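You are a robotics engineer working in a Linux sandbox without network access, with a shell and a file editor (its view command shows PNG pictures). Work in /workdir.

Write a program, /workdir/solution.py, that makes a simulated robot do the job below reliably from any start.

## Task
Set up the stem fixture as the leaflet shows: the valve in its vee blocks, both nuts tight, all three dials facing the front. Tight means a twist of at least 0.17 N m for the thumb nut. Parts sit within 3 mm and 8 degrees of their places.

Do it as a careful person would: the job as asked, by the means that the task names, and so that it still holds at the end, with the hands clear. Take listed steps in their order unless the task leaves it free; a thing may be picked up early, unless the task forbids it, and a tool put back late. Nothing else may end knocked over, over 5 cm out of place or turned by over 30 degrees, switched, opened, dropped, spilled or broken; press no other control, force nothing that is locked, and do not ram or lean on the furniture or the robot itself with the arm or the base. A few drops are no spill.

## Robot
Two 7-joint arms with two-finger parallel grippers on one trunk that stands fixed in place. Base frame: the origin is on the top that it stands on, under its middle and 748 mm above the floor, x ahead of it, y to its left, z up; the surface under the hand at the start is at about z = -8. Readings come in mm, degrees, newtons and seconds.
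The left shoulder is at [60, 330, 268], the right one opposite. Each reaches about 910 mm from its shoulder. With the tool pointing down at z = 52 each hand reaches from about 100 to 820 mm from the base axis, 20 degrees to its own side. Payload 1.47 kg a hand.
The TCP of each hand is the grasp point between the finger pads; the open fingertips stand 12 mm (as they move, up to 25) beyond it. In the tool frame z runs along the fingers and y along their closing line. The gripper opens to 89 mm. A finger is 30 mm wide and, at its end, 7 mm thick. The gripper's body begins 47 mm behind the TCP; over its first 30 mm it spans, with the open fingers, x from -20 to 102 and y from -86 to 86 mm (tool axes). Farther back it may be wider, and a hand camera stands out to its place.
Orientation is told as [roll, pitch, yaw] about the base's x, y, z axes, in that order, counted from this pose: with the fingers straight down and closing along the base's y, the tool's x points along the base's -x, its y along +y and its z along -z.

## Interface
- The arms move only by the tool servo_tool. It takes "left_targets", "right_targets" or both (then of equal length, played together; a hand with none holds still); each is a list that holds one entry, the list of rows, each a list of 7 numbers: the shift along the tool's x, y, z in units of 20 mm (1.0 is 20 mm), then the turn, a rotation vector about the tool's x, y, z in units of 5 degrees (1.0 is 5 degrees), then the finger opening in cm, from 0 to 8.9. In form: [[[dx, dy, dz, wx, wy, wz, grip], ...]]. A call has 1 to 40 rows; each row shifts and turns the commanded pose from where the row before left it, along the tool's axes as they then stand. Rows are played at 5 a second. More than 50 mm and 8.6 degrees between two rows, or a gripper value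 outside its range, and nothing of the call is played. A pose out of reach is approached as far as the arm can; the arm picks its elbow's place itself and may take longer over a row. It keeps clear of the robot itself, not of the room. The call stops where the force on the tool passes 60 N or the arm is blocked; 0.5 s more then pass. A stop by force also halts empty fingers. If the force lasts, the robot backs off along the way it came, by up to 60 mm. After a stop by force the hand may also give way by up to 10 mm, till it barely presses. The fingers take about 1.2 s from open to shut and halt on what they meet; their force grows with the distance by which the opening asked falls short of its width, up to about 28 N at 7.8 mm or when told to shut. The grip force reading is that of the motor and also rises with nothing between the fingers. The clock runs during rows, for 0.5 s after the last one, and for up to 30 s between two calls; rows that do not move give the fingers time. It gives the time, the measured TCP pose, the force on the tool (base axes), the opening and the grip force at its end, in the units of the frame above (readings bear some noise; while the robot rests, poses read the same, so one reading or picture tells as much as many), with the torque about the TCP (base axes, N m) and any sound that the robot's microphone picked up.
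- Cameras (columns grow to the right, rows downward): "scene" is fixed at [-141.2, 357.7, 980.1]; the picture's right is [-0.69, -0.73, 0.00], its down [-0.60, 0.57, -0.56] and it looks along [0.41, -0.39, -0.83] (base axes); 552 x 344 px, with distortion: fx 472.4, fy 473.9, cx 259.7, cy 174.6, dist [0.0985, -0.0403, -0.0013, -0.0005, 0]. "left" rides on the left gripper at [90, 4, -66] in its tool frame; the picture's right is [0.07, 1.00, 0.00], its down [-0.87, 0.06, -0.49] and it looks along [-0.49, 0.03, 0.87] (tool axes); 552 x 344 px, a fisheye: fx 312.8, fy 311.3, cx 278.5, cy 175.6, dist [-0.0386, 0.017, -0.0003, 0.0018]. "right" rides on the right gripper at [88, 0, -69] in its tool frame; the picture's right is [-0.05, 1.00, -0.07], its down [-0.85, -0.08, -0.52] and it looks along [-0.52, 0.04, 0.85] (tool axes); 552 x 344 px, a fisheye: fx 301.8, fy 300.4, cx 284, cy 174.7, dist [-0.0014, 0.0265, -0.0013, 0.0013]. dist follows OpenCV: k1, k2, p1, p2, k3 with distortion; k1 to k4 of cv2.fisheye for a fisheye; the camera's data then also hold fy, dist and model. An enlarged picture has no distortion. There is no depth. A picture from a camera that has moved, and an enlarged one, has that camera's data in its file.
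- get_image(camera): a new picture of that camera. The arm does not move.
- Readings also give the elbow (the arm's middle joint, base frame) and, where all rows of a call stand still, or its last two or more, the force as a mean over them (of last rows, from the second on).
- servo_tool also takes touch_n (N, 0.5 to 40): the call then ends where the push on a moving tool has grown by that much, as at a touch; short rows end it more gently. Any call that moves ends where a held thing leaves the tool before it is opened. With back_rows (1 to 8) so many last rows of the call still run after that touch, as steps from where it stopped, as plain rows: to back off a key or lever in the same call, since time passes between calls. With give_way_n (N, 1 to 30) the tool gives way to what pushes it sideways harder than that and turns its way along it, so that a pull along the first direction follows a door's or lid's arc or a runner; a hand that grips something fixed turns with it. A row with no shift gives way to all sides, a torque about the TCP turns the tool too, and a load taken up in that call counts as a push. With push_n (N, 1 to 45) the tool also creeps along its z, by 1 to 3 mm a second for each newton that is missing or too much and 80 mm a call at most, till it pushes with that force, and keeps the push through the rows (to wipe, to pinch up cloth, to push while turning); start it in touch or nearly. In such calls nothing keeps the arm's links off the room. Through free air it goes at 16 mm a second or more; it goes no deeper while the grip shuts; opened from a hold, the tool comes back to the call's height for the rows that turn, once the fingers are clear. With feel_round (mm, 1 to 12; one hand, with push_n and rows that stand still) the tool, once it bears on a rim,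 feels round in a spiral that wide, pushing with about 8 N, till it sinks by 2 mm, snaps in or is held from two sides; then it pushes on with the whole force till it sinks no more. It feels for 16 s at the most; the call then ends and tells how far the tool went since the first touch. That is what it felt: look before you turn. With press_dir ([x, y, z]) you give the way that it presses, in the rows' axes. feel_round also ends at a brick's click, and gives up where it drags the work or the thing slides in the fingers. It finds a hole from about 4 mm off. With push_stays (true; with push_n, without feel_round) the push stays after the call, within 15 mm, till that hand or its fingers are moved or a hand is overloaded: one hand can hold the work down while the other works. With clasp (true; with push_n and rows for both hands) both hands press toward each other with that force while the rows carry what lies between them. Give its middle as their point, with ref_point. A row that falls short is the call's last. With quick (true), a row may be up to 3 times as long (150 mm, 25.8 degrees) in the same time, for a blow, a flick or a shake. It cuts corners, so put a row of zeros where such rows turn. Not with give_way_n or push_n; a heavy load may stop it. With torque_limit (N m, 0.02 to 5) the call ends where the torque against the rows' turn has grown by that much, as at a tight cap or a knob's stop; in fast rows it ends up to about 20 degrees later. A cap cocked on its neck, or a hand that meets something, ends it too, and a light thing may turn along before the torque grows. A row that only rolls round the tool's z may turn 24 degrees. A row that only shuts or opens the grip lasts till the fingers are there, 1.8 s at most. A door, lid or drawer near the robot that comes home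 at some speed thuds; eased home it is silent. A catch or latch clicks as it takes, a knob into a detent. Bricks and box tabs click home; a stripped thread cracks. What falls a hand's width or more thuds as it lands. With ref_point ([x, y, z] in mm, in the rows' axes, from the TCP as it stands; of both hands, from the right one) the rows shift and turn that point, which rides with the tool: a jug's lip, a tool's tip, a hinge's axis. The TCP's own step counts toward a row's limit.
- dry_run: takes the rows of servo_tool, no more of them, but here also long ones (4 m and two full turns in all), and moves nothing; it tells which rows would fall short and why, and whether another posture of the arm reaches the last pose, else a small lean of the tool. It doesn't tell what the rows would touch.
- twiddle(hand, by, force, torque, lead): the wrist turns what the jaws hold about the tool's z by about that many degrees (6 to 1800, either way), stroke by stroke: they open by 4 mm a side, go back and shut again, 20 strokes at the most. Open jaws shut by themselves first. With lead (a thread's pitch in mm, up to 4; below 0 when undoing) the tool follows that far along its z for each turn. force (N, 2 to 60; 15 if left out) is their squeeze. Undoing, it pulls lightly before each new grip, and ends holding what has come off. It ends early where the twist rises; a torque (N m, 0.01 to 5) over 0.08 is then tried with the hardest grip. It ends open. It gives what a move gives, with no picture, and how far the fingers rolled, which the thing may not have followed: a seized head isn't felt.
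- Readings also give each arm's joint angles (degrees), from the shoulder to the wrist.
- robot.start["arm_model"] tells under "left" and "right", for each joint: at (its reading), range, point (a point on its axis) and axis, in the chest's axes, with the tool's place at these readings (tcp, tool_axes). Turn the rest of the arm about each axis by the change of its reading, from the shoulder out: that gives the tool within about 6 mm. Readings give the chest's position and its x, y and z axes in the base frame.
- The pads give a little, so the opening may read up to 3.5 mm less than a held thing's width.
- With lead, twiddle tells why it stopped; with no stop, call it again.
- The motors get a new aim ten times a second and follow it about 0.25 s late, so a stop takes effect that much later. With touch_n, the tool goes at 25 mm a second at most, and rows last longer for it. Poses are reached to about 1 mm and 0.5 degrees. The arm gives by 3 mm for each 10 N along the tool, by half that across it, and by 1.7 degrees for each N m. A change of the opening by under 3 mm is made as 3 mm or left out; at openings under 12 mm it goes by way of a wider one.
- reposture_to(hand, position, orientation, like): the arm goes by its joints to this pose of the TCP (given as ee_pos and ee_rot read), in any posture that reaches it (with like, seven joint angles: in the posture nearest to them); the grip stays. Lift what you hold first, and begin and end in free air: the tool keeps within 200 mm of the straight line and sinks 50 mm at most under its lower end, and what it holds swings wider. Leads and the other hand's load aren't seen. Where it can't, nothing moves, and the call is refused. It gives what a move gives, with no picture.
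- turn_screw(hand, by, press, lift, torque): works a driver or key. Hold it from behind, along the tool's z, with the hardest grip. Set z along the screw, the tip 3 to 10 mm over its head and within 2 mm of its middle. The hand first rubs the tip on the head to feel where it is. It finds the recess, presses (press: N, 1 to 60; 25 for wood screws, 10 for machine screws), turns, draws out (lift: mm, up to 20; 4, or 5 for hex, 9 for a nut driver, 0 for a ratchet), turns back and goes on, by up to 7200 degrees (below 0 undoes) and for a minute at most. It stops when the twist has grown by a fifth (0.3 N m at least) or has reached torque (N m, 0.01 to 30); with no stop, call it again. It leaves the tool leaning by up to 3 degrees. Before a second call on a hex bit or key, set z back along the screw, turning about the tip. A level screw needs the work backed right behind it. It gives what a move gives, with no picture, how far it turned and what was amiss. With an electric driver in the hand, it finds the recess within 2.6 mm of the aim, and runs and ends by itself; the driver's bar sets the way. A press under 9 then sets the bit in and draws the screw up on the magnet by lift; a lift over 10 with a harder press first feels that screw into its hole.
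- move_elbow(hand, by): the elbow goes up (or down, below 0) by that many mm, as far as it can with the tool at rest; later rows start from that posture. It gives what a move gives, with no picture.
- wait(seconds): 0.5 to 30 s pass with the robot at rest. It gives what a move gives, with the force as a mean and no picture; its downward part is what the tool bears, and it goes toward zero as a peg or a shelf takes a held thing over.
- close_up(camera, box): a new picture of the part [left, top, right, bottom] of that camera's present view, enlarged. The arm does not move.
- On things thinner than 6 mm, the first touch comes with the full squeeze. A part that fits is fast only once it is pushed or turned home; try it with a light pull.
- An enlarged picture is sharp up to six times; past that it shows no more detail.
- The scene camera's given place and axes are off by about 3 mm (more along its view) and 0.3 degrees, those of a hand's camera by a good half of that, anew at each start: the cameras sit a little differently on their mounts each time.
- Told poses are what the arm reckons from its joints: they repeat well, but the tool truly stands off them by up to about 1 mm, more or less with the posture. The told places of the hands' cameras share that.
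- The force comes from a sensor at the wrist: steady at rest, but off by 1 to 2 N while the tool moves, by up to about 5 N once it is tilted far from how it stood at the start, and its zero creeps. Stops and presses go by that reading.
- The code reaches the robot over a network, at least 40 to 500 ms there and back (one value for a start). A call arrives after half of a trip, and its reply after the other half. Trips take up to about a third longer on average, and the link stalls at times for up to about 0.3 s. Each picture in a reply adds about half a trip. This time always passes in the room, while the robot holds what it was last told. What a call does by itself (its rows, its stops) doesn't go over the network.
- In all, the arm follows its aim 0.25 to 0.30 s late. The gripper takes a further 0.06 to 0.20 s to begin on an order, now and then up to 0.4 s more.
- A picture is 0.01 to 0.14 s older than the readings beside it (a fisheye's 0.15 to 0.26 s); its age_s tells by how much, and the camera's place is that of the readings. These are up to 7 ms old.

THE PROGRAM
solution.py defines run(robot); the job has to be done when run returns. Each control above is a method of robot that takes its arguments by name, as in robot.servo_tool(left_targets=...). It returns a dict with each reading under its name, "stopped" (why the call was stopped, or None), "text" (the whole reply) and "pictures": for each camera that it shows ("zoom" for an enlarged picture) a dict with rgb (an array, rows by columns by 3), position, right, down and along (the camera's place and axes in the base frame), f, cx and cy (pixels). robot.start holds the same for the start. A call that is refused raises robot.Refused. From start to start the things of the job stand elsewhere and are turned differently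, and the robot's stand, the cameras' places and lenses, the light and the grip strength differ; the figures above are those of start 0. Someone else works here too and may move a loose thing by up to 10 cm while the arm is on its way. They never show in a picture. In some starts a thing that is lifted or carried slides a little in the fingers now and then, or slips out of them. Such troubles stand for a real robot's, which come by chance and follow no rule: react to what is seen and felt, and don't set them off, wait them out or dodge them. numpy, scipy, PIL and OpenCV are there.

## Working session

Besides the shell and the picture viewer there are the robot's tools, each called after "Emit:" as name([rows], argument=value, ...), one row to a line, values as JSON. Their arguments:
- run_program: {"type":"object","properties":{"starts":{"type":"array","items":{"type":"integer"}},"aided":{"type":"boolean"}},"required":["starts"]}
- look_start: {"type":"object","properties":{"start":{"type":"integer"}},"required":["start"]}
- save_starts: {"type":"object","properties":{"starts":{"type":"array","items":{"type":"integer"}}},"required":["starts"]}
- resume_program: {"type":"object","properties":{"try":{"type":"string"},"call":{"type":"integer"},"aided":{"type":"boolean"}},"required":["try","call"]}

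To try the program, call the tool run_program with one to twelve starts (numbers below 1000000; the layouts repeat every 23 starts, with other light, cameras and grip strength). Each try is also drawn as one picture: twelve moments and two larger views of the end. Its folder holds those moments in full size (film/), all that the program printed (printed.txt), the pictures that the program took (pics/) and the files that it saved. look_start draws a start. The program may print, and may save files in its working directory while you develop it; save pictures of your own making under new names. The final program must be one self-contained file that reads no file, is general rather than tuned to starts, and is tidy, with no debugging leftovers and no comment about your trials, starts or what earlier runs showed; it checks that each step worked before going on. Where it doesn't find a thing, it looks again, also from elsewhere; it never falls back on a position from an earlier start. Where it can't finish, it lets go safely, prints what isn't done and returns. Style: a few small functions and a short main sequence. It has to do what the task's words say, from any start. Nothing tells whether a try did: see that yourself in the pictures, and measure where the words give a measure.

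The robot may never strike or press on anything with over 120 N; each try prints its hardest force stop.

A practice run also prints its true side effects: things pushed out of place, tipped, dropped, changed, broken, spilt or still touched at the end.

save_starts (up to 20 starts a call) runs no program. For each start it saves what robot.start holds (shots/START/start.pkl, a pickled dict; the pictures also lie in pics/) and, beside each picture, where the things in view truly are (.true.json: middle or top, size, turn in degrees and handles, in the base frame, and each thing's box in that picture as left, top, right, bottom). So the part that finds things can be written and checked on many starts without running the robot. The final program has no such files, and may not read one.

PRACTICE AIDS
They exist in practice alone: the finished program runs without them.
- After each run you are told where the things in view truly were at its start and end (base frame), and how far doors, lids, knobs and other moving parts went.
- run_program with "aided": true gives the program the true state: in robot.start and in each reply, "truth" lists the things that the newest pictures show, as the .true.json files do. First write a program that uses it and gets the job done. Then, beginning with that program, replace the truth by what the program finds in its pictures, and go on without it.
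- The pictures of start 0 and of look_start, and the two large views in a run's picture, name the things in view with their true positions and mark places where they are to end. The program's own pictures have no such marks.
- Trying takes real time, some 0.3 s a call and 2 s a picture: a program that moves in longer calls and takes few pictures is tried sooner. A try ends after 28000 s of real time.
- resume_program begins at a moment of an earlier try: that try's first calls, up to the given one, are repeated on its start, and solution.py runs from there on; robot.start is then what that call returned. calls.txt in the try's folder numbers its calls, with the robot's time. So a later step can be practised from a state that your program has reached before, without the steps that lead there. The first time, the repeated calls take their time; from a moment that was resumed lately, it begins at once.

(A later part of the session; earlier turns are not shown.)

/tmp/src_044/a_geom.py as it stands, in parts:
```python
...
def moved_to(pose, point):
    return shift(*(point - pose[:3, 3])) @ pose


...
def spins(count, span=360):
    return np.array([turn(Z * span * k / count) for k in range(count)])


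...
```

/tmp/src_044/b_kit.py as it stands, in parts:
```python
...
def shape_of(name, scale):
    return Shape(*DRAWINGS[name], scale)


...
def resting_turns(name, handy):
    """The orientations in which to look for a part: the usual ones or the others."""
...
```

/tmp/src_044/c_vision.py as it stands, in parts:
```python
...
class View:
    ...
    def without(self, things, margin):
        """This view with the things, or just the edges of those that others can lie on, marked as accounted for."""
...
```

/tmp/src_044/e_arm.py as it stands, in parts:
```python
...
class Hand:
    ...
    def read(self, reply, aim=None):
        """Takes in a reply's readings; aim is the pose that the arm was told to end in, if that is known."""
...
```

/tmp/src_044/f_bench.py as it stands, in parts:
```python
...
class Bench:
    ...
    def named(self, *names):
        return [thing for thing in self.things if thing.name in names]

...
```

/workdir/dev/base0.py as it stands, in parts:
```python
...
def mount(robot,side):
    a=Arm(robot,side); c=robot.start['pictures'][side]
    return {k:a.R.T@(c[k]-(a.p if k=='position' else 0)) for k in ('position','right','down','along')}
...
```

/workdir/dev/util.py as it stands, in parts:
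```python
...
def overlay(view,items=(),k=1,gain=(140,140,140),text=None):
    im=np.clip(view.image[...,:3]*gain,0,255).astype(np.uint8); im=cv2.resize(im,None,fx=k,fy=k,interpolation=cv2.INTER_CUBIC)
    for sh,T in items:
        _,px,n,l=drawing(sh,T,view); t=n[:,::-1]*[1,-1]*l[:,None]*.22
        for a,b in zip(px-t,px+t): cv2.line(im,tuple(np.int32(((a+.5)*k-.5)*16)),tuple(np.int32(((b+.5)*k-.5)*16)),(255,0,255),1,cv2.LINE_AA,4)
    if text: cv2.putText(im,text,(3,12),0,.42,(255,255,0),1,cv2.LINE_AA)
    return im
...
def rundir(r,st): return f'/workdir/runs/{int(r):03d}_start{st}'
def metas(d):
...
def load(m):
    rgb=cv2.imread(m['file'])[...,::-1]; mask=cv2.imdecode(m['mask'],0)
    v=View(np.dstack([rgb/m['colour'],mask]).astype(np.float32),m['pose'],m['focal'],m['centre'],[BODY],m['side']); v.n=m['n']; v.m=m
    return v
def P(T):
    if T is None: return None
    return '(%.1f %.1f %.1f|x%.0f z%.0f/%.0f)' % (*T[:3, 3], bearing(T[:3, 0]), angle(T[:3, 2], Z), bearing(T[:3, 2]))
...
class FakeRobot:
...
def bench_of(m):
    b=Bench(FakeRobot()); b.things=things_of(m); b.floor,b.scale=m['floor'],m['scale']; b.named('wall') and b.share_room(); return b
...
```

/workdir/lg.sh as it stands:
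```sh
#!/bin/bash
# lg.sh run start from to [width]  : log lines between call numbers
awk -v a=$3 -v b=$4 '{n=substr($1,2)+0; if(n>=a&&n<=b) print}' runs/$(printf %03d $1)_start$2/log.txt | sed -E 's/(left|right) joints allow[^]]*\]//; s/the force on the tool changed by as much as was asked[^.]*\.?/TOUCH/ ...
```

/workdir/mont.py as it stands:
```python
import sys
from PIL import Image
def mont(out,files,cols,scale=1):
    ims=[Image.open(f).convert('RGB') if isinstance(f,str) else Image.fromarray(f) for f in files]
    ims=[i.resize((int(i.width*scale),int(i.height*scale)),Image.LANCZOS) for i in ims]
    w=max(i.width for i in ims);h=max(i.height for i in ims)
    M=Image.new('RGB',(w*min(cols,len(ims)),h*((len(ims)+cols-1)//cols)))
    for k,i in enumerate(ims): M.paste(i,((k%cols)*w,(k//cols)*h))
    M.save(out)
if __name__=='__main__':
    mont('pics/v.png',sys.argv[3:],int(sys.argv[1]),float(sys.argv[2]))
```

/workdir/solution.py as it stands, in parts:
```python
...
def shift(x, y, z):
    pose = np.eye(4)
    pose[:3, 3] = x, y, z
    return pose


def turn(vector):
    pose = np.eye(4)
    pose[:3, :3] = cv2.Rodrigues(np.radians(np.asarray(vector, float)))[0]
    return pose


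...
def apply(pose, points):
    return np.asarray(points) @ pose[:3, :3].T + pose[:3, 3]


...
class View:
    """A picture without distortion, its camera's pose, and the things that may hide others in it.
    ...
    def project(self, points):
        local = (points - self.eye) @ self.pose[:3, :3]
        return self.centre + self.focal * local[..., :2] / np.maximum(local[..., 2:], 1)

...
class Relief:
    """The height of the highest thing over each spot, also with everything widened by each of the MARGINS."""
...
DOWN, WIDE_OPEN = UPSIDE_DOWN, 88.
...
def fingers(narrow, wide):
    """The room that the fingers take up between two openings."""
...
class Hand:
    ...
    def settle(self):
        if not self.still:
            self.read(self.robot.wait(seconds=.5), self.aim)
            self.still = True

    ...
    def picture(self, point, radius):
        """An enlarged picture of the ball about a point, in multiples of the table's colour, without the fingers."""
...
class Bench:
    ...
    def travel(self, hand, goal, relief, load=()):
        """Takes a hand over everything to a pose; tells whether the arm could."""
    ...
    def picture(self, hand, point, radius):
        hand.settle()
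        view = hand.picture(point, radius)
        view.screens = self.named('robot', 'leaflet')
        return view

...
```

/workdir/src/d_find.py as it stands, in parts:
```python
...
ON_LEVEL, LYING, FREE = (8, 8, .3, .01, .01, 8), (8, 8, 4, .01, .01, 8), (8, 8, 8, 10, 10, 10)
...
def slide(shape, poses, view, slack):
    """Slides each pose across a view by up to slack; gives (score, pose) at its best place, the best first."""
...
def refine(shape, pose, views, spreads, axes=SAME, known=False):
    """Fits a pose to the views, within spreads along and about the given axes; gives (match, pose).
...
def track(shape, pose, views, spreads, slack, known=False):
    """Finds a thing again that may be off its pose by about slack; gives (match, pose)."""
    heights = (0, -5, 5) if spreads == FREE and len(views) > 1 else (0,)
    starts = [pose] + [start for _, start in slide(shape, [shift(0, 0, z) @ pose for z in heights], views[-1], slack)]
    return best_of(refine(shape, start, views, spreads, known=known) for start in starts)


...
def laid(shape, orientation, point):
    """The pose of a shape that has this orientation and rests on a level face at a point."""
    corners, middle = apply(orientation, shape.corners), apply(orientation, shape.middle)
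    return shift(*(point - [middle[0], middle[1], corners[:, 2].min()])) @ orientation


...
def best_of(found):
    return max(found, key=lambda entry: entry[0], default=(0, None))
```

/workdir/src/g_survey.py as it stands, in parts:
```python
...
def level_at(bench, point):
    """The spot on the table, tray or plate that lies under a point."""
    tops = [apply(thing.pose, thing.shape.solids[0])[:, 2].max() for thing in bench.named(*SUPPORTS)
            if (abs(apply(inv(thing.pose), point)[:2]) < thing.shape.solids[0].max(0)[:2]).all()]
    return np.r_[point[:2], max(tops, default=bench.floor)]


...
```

View /workdir/pics/v.png

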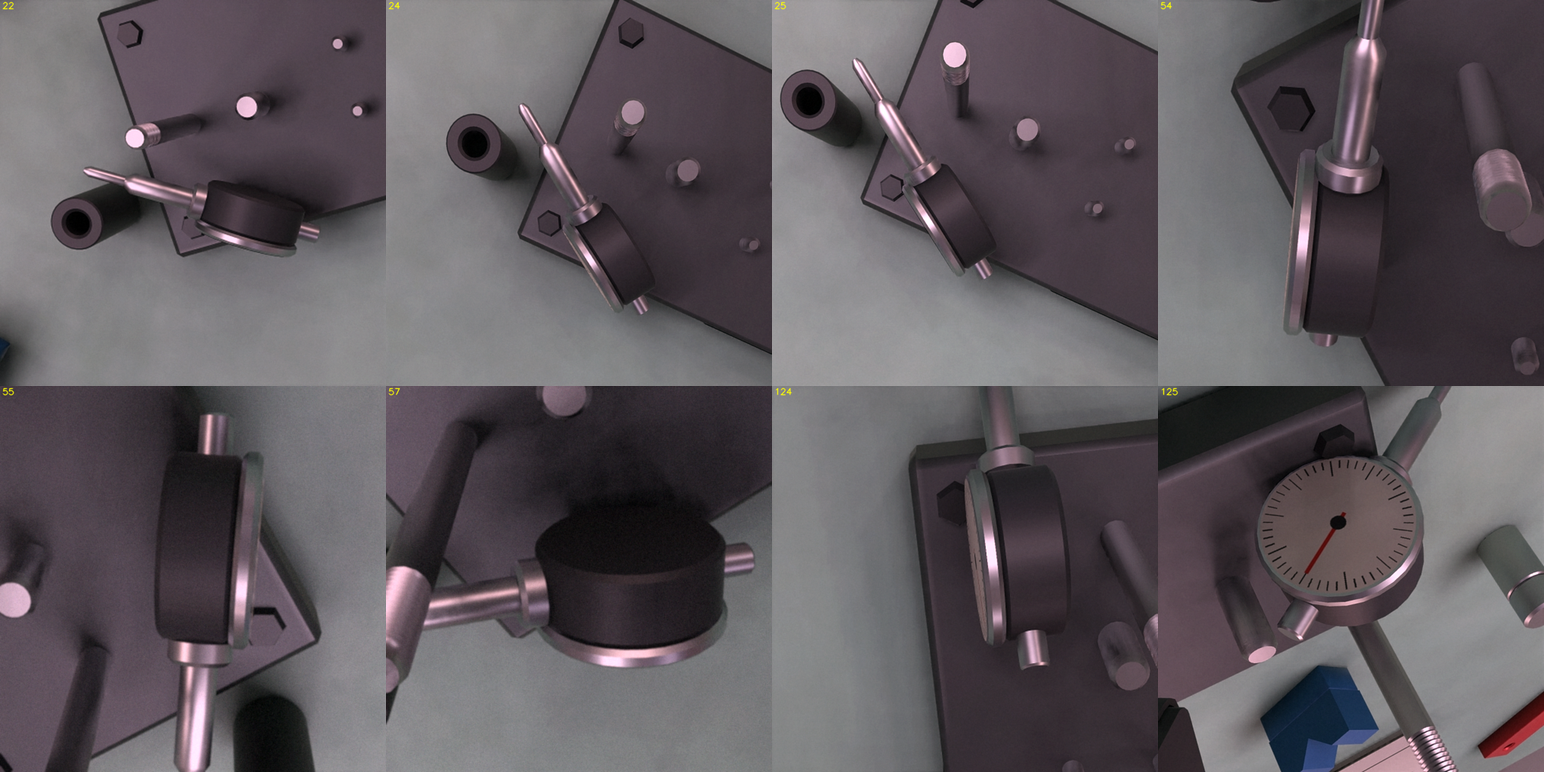

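```bash
cd /workdir && f() { ./lg.sh 51 $1 $2 $3 150 | grep -v "err \|track\|small\|move_elbow\|free_spot\|159\.\|158\.\|157\." ; }; echo 2031; f 2031 512 568 | grep "pic\|confirm\|touch_n\|MISHAP\| w [0-9]\.\| w [12][0-9]\."; echo 1014; f 1014 515 558 | grep "pic\|confirm\|touch_n\|MISHAP\| w [0-9]\.\| w [123][0-9]\.";  echo 2074; f 2074 518 562 | grep "pic\|confirm\|touch_n\|MISHAP\| w [0-9]\.\| w [12][0-9]\."
```

```text
2031
[512] pic 101 right [456.5 -251. 8.2] 39 f 1718
[512] confirm [nut(455.7 -251.1 12.7|x-33 z90/156) [v99 v100]] -> None cpu 2.1
[519] pic 102 right [455.7 -251.1 12.7] 39 f 1128
[523] pic 103 right [455.7 -251.1 12.7] 39 f 1714
[523] confirm [nut(455.5 -251.1 13.7|x-25 z91/156) [v99 v100 v102]] -> None cpu 2.3
[528] . r 13 {'touch_n': 4} [447.7 -235.4 32. ] [-30 -1 -24] F [0.9 -1. 0.6] w 33.9 
[529] . r 1 [447.9 -235.3 32.3] [-30 -1 -24] F [0.8 -0.9 0.7] w 0.0 
[532] MISHAP the fingers did not get hold of the nut
[536] pic 104 right [455.5 -251.1 13.7] 39 f 1435
[540] pic 105 right [455.5 -251.1 13.7] 39 f 1438
[544] pic 106 right [455.5 -251.1 13.7] 39 f 1711
[544] confirm [nut(452.8 -260.1 15.2|x-31 z91/154) [v104 v105]] -> None cpu 2.1
[552] pic 107 right [452.8 -260.1 15.2] 39 f 1113
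[559] pic 108 right [452.8 -260.1 15.2] 39 f 1716
[559] confirm [nut(453.4 -259.1 15.8|x-35 z91/154) [v104 v105 v107]] -> None cpu 2.4
[564] . r 13 {'touch_n': 4} [445.6 -242.8 34.5] [36 33 175] F [1. -0.6 1. ] w 33.3 
[565] . r 1 [445.6 -242.7 34.6] [36 33 175] F [0.9 -0.6 1.1] w 0.0 
[568] MISHAP the fingers did not get hold of the nut
1014
[518] pic 92 right [425.7 -139.5 8.6] 70 f 750
[522] pic 93 right [425.7 -139.5 8.6] 70 f 755
[522] confirm [dial(408.7 -138.9 7.4|x-92 z90/178) [v92 v93]] -> None cpu 4.5
[529] pic 94 right [426.9 -139.4 7.3] 70 f 585
[529] confirm [dial(408.7 -139.6 7.6|x-91 z90/179) [v92 v93 v94]] -> None cpu 4.8
[532] . r 12 {'touch_n': 4} [406. -139.3 35.8] [0 22 179] F [0.2 0. 1.8] w 48.0 @12 TOUCH
[535] MISHAP the fingers did not get hold of the dial
[539] pic 95 right [427. -139.9 7.5] 70 f 751
[543] pic 96 right [427. -139.9 7.5] 70 f 750
[543] confirm [dial(408.6 -139.8 7.3|x-91 z90/179) [v95 v96]] -> None cpu 4.1
[552] pic 97 left [426.9 -140.1 7.2] 70 f 633
[552] confirm [dial(408.7 -139.9 7.2|x-91 z90/179) [v95 v96 v97]] -> None cpu 4.6
[555] . l 12 {'touch_n': 4} [406.1 -139.8 35.9] [0 22 179] F [-0.1 0.6 0. ] w 48.8 @12 TOUCH
[558] MISHAP the fingers did not get hold of the dial
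2074
[518] . r 1 [307.4 -84.7 95.9] [0 1 -131] F [-0.2 0.2 -0.4] w 28.8 
[519] . r 5 [307.5 -85.2 148.3] [0 0 -131] F [-0.1 0.2 -0.6] w 28.8 
[522] pic 100 right [306.4 -85.4 68.8] 39 f 1189
[522] MISHAP it does not come right
[523] . r 1 [307.5 -85.2 147.9] [0 0 -132] F [0. 0.1 -0.4] w 29.9 
[529] pic 101 right [230.6 -242.2 -0.3] 39 f 1208
[529] confirm [bush(230.4 -240.9 -0.3|x0 z0/151) [v101]] -> None
[530] . r 1 [236.7 -242.3 77.2] [0 0 -180] F [-0.3 0. -0.1] w 29.2 
[531] . r 1 [235.6 -240.9 71.8] [0 0 -180] F [0.2 0.1 -0.1] w 29.2 
[532] . r 12 {'touch_n': 4} [235.4 -240.8 70.8] [0 0 -180] F [0. 0. 0.] w 29.2 right hand out of reach, approached as far as the arm can: row 2 (row 2
[533] . r 1 [235.5 -240.8 70.8] [0 0 -180] F [0. 0. -0.2] w 29.2 
[534] . r 5 [235.1 -241.5 125.5] [0 0 -180] F [0. -0.1 -0.4] w 29.2 
[535] MISHAP the fingers did not get hold of the bush
[536] . r 1 [235.2 -241.4 125.7] [0 0 -180] F [0.1 -0.1 -0.5] w 29.2 
[542] pic 102 right [230.4 -240.9 -0.3] 39 f 1210
[542] confirm [bush(230.9 -241.3 -0.4|x-1 z0/108) [v102]] -> None
[543] . r 1 [232. -235.7 78.1] [0 0 -105] F [-0.3 0. -0.2] w 29.7 
[544] . r 1 [232.2 -237.2 72.8] [0 0 -105] F [-0.2 0. -0.3] w 29.7 
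[545] . r 12 {'touch_n': 4} [232.5 -236.2 72. ] [0 0 -105] F [-0.2 -0.1 -0.1] w 29.7 right hand out of reach, approached as far as the arm can: row 2 
[546] . r 1 [232.4 -236.3 71.9] [0 0 -105] F [-0.1 -0.1 0. ] w 29.7 
[547] . r 5 [232. -236.8 127.4] [0 0 -105] F [0.3 0. -0.4] w 29.7 
[548] MISHAP the fingers did not get hold of the bush
[557] pic 103 left [230.9 -241.3 -0.4] 39 f 1146
[557] confirm [bush(230.7 -240.6 -0.4|x-0 z0/163) [v103]] -> None
[558] . l 1 [232.6 -236.7 77.1] [0 0 75] F [0. -0.6 -0.6] w 28.8 
[559] . l 1 [231.9 -235.8 71.9] [0 0 75] F [0. 0. -0.4] w 28.8 
[560] . l 12 {'touch_n': 4} [232. -236. 27.8] [0 0 75] F [-0.1 -0.3 -0.4] w 28.8 
[561] . l 1 [232. -236. 27.9] [0 0 75] F [0.1 -0.6 -0.1] w 20.5 
[562] . l 4 {'touch_n': 15} [232. -235.6 47.4] [0 0 75] F [-0.2 -0.4 -1. ] w 20.5 
```

```bash
cd /workdir && ./lg.sh 51 1014 522 535 230 | grep -v "err \|track\|small\|move_elbow\|free_spot"; grep "measure_plate\|touch_plate" runs/051_start1014/log.txt; echo; ./lg.sh 51 2031 496 512 150 | grep -v "err \|track\|move_elbow\|free_spot"; cat > /tmp/s.py <<'EOF'
exec(open('/workdir/dev/util.py').read())
def ov(m,names): 
    return overlay(load(m),[(shape_of(n,m['scale']),T) for n,T,f in m['things'] if n in names],text=str(m['n']))
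ms=metas(rundir(51,2031)); ims=[ov(m,('dial','nut')) for m in ms if m['n'] in (97,98,99,102)]
ms=metas(rundir(51,1014)); ims+=[ov(m,('dial',)) for m in ms if m['n'] in (94,95,96,97)]; print(ms[-1]['floor'],ms[-1]['scale'],[(n,P(T),T[:3,1]) for n,T,f in ms[-1]['things'] if n=='dial'])
mont('pics/v.png',ims,4,.7)
EOF
python3 /tmp/s.py
```

```text
[522] pic 93 right [425.7 -139.5 8.6] 70 f 755
[522] confirm [dial(408.7 -138.9 7.4|x-92 z90/178) [v92 v93]] -> None cpu 4.5
[522] plan_move [dial(408.7 -138.9 7.4|x-92 z90/178) <(24, 4, 4)> <(24,)>] -> [4.42 dial(408.7 -138.9 7.4|x-92 z90/178) right 39.34 (405.1 -138.8 29.1|x-2 z157/-2) (334.7 -106.1 117.6|x-0 z112/180)] cpu 1.1
[523] . r 1 [420.4 -151.5 151.8] [0 1 -80] F [0.3 0.6 0.6] w 48.0 
[527] . r 18 [405.3 -139.1 78.9] [0 23 178] F [0.4 0.4 -0.1] w 88.0 
[529] pic 94 right [426.9 -139.4 7.3] 70 f 585
[529] confirm [dial(408.7 -139.6 7.6|x-91 z90/179) [v92 v93 v94]] -> None cpu 4.8
[530] . r 1 [405.3 -138.8 79.1] [0 23 178] F [0.2 0.6 0.4] w 48.0 
[531] . r 1 [404.8 -139.5 74.2] [0 22 179] F [0.2 0.4 0.6] w 48.0 
[532] . r 12 {'touch_n': 4} [406. -139.3 35.8] [0 22 179] F [0.2 0. 1.8] w 48.0 @12 TOUCH
[533] . r 1 [406.2 -139.4 36. ] [0 22 179] F [0.8 -0.1 3. ] w 48.0 
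[534] . r 5 [405.5 -139.7 91.4] [0 22 179] F [0.1 0.5 0.5] w 48.0 
[535] . r 1 [405.5 -139.8 91.2] [0 22 179] F [0.2 0.6 0.6] w 88.0 
[535] MISHAP the fingers did not get hold of the dial
[535] plan_move [dial(452.5 -282.8 9.8|x171 z97/80) <(24, 4, 4)> <(24,)>] -> [5.17 dial(452.5 -282.8 9.8|x171 z97/80) right 39.34 (452.2 -274.7 32.0|x-104 z135/-95) (336.1 -106.1 119.1|x-0 z127/180)]
[535] plan_move [dial(408.7 -139.6 7.6|x-91 z90/179) <(24, 4, 4)> <(24,)>] -> [4.93 dial(408.7 -139.6 7.6|x-91 z90/179) left 39.34 (405.2 -139.5 29.3|x-1 z158/-1) (334.0 -100.5 117.6|x15 z112/-165)] cpu 1.0
[535] plan_move [dial(352.3 -294.5 17.3|x133 z82/156) <(24, 4, 4)> <(24,)>] -> [5.78 dial(352.3 -294.5 17.3|x133 z82/156) right 18.67 (346.0 -293.2 41.5|x-25 z165/-12) (324.7 -86.0 123.6|x60 z112/-120)] cpu 1.3
[535] plan_move [dial(408.7 -139.6 7.6|x-91 z90/179) <(24, 4, 4)> <(24,)>] -> [4.93 dial(408.7 -139.6 7.6|x-91 z90/179) left 39.34 (405.2 -139.5 29.3|x-1 z158/-1) (334.0 -100.5 117.6|x15 z112/-165)] cpu 1.0
[67 t96 c14] measure_plate [] -> None cpu 7.9
[125 t195 c51] touch_plate [ right] -> 1.18 cpu 0.1
[135 t220 c51] touch_plate [ left] -> 1.08 cpu 0.1

[496] . r 1 [370.7 90.8 26.1] [0 0 -133] F [0.4 -1.1 1.1] w 25.3 
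[497] . r 5 {'touch_n': 15} [370.5 90.9 45.8] [0 0 -133] F [0.8 -0.7 0.1] w 25.3 
[499] . r 17 [381.1 -178.1 112.1] [0 0 -153] F [0.5 -0.7 0.4] w 0.0 @11 the held thing left the tool; the commanded pose is now the measured one
[499] MISHAP @11 the held thing left the tool; the commanded pose is now the measured one
[500] . r 1 [381.1 -178.1 112.1] [0 0 -153] F [0.5 -0.7 0.6] w 0.0 
[500] plan_move [nut(456.5 -251.0 8.2|x-35 z91/156) <(24, 4, 4)> <(24,)>] -> [inf None None 0.00 None None]
[500] plan_move [nut(456.5 -251.0 8.2|x-35 z91/156) <(24, 4, 4)> <(24,)>] -> [inf None None 0.00 None None]
[500] plan_move [nut(456.5 -251.0 8.2|x-35 z91/156) <(288, 4, 4)> [0.00 2.00 7.00 0.00 2.00 7.00]] -> [24.02 nut(456.5 -251.0 8.2|x-35 z91/156) right 
[500] plan_move [nut(340.0 60.0 8.2|x150 z90/150) <(24, 4, 4)> <(24,)>] -> [4.13 nut(340.0 60.0 8.2|x150 z90/150) right 24.85 (326.2 68.0 27.0|x-30 z1
[502] . r 7 [407.5 -265.2 136.8] [-8 15 178] F [0.4 -0.3 0.7] w 87.7 
[504] pic 99 right [456.5 -251. 8.2] 39 f 1450
[506] . r 12 [441. -260.7 145.9] [2 1 -120] F [0.6 -0.7 0.5] w 87.7 
[508] pic 100 right [456.5 -251. 8.2] 39 f 1448
[508] small nut False [0.50 (455.6 -253.9 13.6|x149 z84/156)]
[508] small nut False [0.42 (456.6 -248.5 10.6|x-27 z90/156)]
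[510] . r 6 [408.4 -287.1 172.7] [0 20 -140] F [0.7 -0.6 0.6] w 87.7 
[512] pic 101 right [456.5 -251. 8.2] 39 f 1718
[512] small nut False [0.47 (463.8 -256.2 9.9|x-12 z90/-24)]
[512] confirm [nut(455.7 -251.1 12.7|x-33 z90/156) [v99 v100]] -> None cpu 2.1
[512] plan_move [nut(455.7 -251.1 12.7|x-33 z90/156) <(288, 4, 4)> [0.00 2.00 7.00 0.00 2.00 7.00]] -> [23.13 nut(455.7 -251.1 12.7|x-33 z90/156) righ
-2.139680008854424 1.049 [('dial', '(452.5 -282.8 9.8|x171 z97/80)', array([-0.05,  0.14,  0.99])), ('dial', '(408.6 -139.8 7.3|x-91 z90/179)', array([0., 0., 1.])), ('dial', '(352.3 -294.5 17.3|x133 z82/156)', array([-0.42, -0.91, -0.06]))]
```

View /workdir/pics/v.png

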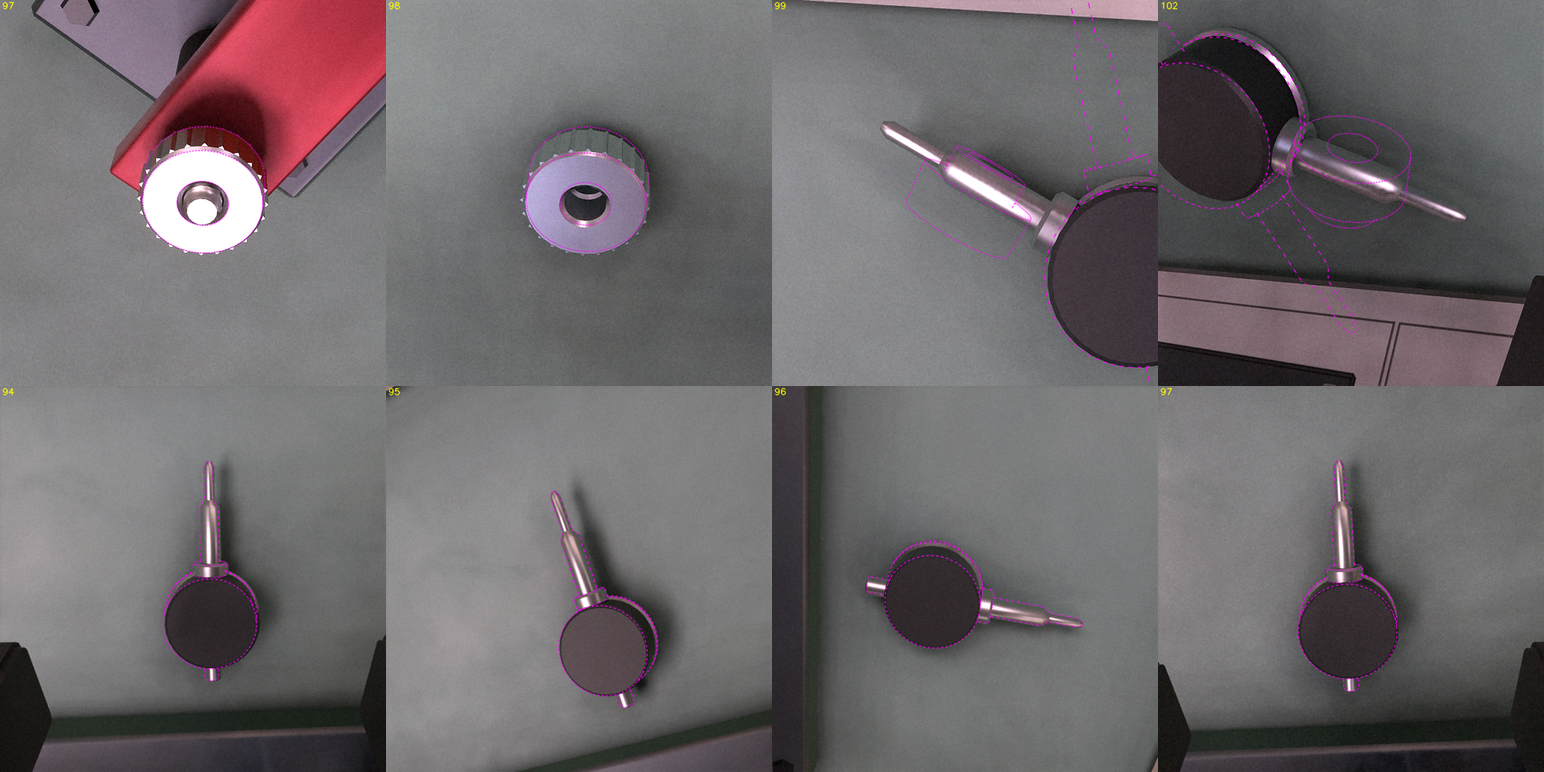

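```bash
cd /workdir && cat build.py && cat > dev/x_body.py <<'EOF'
def run(robot):
    import pickle
    bench = Bench(robot); L, R = bench.hands
    relief = Relief(bench.things, 150)
    print(bench.travel(R, shift(330, -130, 260) @ DOWN, relief))
    out = []
    for z in (335,):
        target = np.array([330., -130, z])
        # left camera looks along -y at the right hand
        best = None
        for tilt in (40, 50, 30):
            pose = turn(-90 * Z) @ DOWN @ turn(-tilt * Y)
            pose = shift(*(target + [40, 330, 0] - pose[:3, :3] @ L.mount[:3, 3])) @ pose
            print(pose.round(2), (pose @ L.mount)[:3, 2])
            if bench.travel(L, pose, relief):
                break
        L.settle(); R.settle()
        L.table_colour = np.array([140., 140, 140])
        v = L.picture(target, 130)
        out.append(dict(image=v.image, pose=v.pose, focal=v.focal, centre=v.centre, tool=R.pose, mount=R.mount))
    pickle.dump(out, open('body.pkl', 'wb'))
EOF
cat src/*.py dev/x_body.py > solution.py; python3 - <<'EOF'
exec(open('/workdir/dev/util.py').read())
b=Bench(FakeRobot()); L=b.hands[0]
for t in (40,-40):
    pose = turn(-90 * Z) @ DOWN @ turn(-t * Y); print(pose[:3,2],(pose@L.mount)[:3,2],(pose@L.mount)[:3,3])
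EOF
```

```text
import glob,sys
src=''.join(open(f).read() for f in sorted(glob.glob('/workdir/src/*.py'))).rstrip()+'\n'
if len(sys.argv)>1:
    src+=open('/workdir/dev/debug.py').read().replace('#EXTRA',''.join(open(f).read() for f in sys.argv[1:] if f!='-'))
open('/workdir/solution.py','w').write(src); compile(src,'solution.py','exec'); print(src.count('\n'),'lines')
[ 0.   -0.64 -0.77] [ 0.03 -0.94 -0.35] [  3.94 110.65  -7.54]
[-0.    0.64 -0.77] [ 0.03  0.19 -0.98] [  3.94  26.64 107.66]
```

Emit:
run_program(starts=[1013], aided=true)

```text
start 1013: the program ran to its end; ended at 11 s after 10 calls; force stops 0; side effects: none; picture: runs/052_start1013/film.png
truly, at the start (base frame, mm): vee block middle [222.0, 224.0, 6.0], turned -99.0 degrees; end stop middle [375.0, 105.0, 9.0], turned -50.0 degrees; spacer pillar middle [361.0, 34.0, 15.0], turned 14.0 degrees; vee block middle [371.0, 187.0, 6.0], turned -112.0 degrees; end stop middle [410.0, 26.0, 9.0], turned -155.0 degrees; spacer pillar middle [224.0, 74.0, 15.0], turned 131.0 degrees; gauge bridge middle [574.0, 410.0, -4.0], turned 48.0 degrees; setting valve middle [270.0, -281.0, 18.0], turned -128.0 degrees; gauge bush middle [385.0, -77.0, 0.0], turned 142.0 degrees; dial gauge middle [423.0, -23.0, -1.0], turned 137.0 degrees; gauge bush middle [80.0, -158.0, -1.0], turned -54.0 degrees; dial gauge middle [519.0, -246.0, -1.0], turned 92.0 degrees; gauge bush middle [453.0, -104.0, -1.0], turned 78.0 degrees; dial gauge middle [190.0, -162.0, -1.0], turned -51.0 degrees; thumb nut middle [242.0, 399.0, -3.0], turned -122.0 degrees; thumb nut middle [290.0, 335.0, -3.0], turned -57.0 degrees
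truly, at the end (base frame, mm): vee block middle [222.0, 224.0, 6.0], turned -99.0 degrees; end stop middle [375.0, 105.0, 9.0], turned -50.0 degrees; spacer pillar middle [361.0, 34.0, 15.0], turned 14.0 degrees; vee block middle [371.0, 187.0, 6.0], turned -112.0 degrees; end stop middle [410.0, 26.0, 9.0], turned -155.0 degrees; spacer pillar middle [224.0, 74.0, 15.0], turned 131.0 degrees; gauge bridge middle [574.0, 410.0, -4.0], turned 48.0 degrees; setting valve middle [270.0, -281.0, 18.0], turned -128.0 degrees; gauge bush middle [385.0, -77.0, 0.0], turned 142.0 degrees; dial gauge middle [423.0, -23.0, -1.0], turned 137.0 degrees; gauge bush middle [80.0, -158.0, -1.0], turned -54.0 degrees; dial gauge middle [519.0, -246.0, -1.0], turned 92.0 degrees; gauge bush middle [453.0, -104.0, -1.0], turned 78.0 degrees; dial gauge middle [190.0, -162.0, -1.0], turned -51.0 degrees; thumb nut middle [242.0, 399.0, -3.0], turned -122.0 degrees; thumb nut middle [290.0, 335.0, -3.0], turned -57.0 degrees
True
[[ -0.     1.     0.   370.75]
 [  0.77   0.    -0.64  93.93]
 [ -0.64   0.    -0.77 340.65]
 [  0.     0.     0.     1.  ]] [-0.00361719 -0.91867814 -0.39499037]
```

```bash
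cd /workdir && cp /tmp/solution_044.py solution.py; cat > /tmp/s.py <<'EOF'
exec(open('/workdir/dev/util.py').read())
o=pickle.load(open(sorted(glob.glob('runs/*_start1013/body.pkl'))[-1],'rb'))[0]
v=View(o['image'],o['pose'],o['focal'],o['centre']); v.image[...,3]=1
b=Bench(FakeRobot()); R=b.hands[1]
im=overlay(v,[(R.body,o['tool']),(fingers(88,88),o['tool'])],k=2,gain=(200,200,200))
for x in range(-80,81,20):
    for z in range(-200,1,20):
        p=v.project(apply(o['tool'],[x,0,z]))*2; cv2.circle(im,tuple(np.int32(p)),2,(255,255,0),-1)
p=v.project(apply(o['tool'],[-54,0,-83]))*2; cv2.circle(im,tuple(np.int32(p)),6,(255,0,0),2)
mont('pics/v.png',[im],1,.9); print(apply(inv(o['tool']),v.eye))
EOF
python3 /tmp/s.py
```

```text
[-40.68 330.13 -74.7 ]
```

View /workdir/pics/v.png

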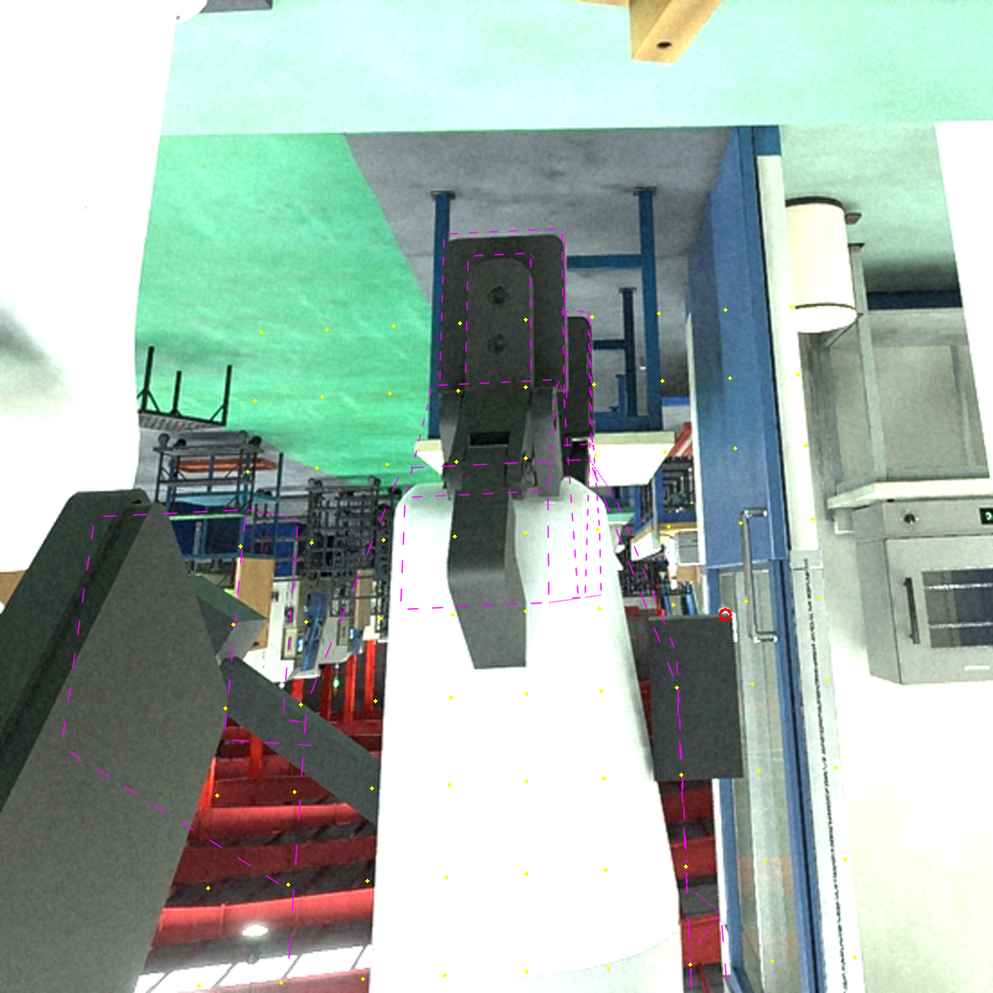

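```bash
cd /workdir && cat > /tmp/s.py <<'EOF'
exec(open('/workdir/dev/util.py').read())
import json
print([t for t in json.load(open('shots/2022/pics/000_scene.true.json'))['things'] if 'dial' in t['name']][:1])
ms=metas(rundir(51,2022)); ims=[]
for m in ms:
    if m['n'] in (22,23,24,25):
        b=bench_of(m); v=load(m); v.screens=b.named('robot','leaflet'); vw=v.without(b.things,1); sh=shape_of('dial',b.scale)
        pt=level_at(b,m['point'])
        poses=[laid(sh,o,pt) for o in resting_turns('dial',False)]
        found=slide(sh,[moved_to(p,np.r_[pt[:2],p[2,3]]) for p in poses],vw,max(22,.9*sh.radius))
        print(m['n'],m['point'],pt,[(round(float(s),2),P(p)) for s,p in found[:3]])
        R=[refine(sh,p,[vw],FREE) for s,p in found[:16]]; print('  ',[round(float(r[0]),2) for r in R],P(best_of(R)[1]))
        T=shift(291.5,-9.7,31.5)@turn(-123*Z)@turn(101*Y)
        r=best_of(track(sh,T@s,[vw],FREE,10) for s in spins(2)); print('   true',r[0],P(r[1]), 'known',refine(sh,r[1],[vw],FREE,known=True)[0], 'slide',slide(sh,[r[1]],vw,5)[0][0])
        ims.append(overlay(vw,[(sh,r[1])],gain=(220,220,220),text=str(m['n'])))
        ims.append(np.uint8(np.dstack([np.clip(norm(vw.slopes,axis=2)*3000,0,255)]*3)))
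mont('pics/v.png',ims[:2]+ims[4:6],4,.7)
EOF
python3 /tmp/s.py
```

```text
[{'name': 'dial gauge', 'centre': [301.0, 5.0, 37.0], 'size': [39.0, 18.0, 87.0], 'yaw': 68.0, 'tilt': 105, 'foot_top_z': [7.0, 68.0], 'box': [189, 151, 199, 175]}]
22 [303.83   9.27  10.41] [303.83   9.27  11.89] [(0.62, '(292.5 -14.9 33.7|x60 z70/-120)'), (0.61, '(296.4 -17.8 33.7|x72 z70/-108)'), (0.59, '(292.7 -14.5 31.3|x-120 z100/-120)')]
   [0.3, 0.16, 0.28, 0.17, 0.28, 0.08, 0.09, 0.17, 0.24, 0.13, 0.23, 0.11, 0.23, 0.19, 0.2, 0.1] (292.6 -11.7 29.8|x39 z73/-117)
   true 0.31493931434705913 (290.4 -15.0 31.0|x-87 z100/-123) known 0.2676183682414504 slide 0.6206536
23 [297.07 -10.94  10.41] [297.07 -10.94  11.89] [(0.62, '(292.6 -14.4 33.7|x60 z70/-120)'), (0.6, '(296.6 -17.3 33.7|x72 z70/-108)'), (0.6, '(292.2 -15.8 31.3|x-120 z100/-120)')]
   [0.29, 0.14, 0.31, 0.28, 0.18, 0.23, 0.1, 0.18, 0.15, 0.23, 0.08, 0.23, 0.13, 0.18, 0.13, 0.29] (290.3 -14.6 29.9|x-88 z101/-123)
   true 0.326559856447476 (292.1 -9.4 29.6|x60 z105/-126) known 0.3367826186072067 slide 0.5134812
24 [303.83   9.27  10.41] [303.83   9.27  11.89] [(0.57, '(294.5 -12.3 33.7|x60 z70/-120)'), (0.56, '(293.9 -13.7 31.3|x-120 z100/-120)'), (0.55, '(291.4 -13.5 33.7|x48 z70/-132)')]
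   [0.19, 0.18, 0.18, 0.11, 0.12, 0.1, 0.13, 0.21, 0.16, 0.11, 0.2, 0.12, 0.16, 0.12, 0.12, 0.12] (288.6 -14.5 29.1|x-134 z74/-132)
   true 0.394631966127107 (291.4 -8.5 31.4|x70 z105/-127) known 0.4065165979641091 slide 0.51853544
25 [297.07 -10.94  10.41] [297.07 -10.94  11.89] [(0.58, '(294.0 -12.2 33.7|x60 z70/-120)'), (0.58, '(294.7 -13.6 31.3|x-120 z100/-120)'), (0.56, '(290.9 -13.4 33.7|x48 z70/-132)')]
   [0.22, 0.24, 0.2, 0.16, 0.13, 0.13, 0.12, 0.26, 0.13, 0.08, 0.29, 0.1, 0.18, 0.16, 0.08, 0.1] (291.3 -10.8 34.6|x-125 z67/-127)
   true 0.4059135544015393 (291.6 -9.1 31.2|x62 z104/-127) known 0.38193977331214535 slide 0.53530014
```

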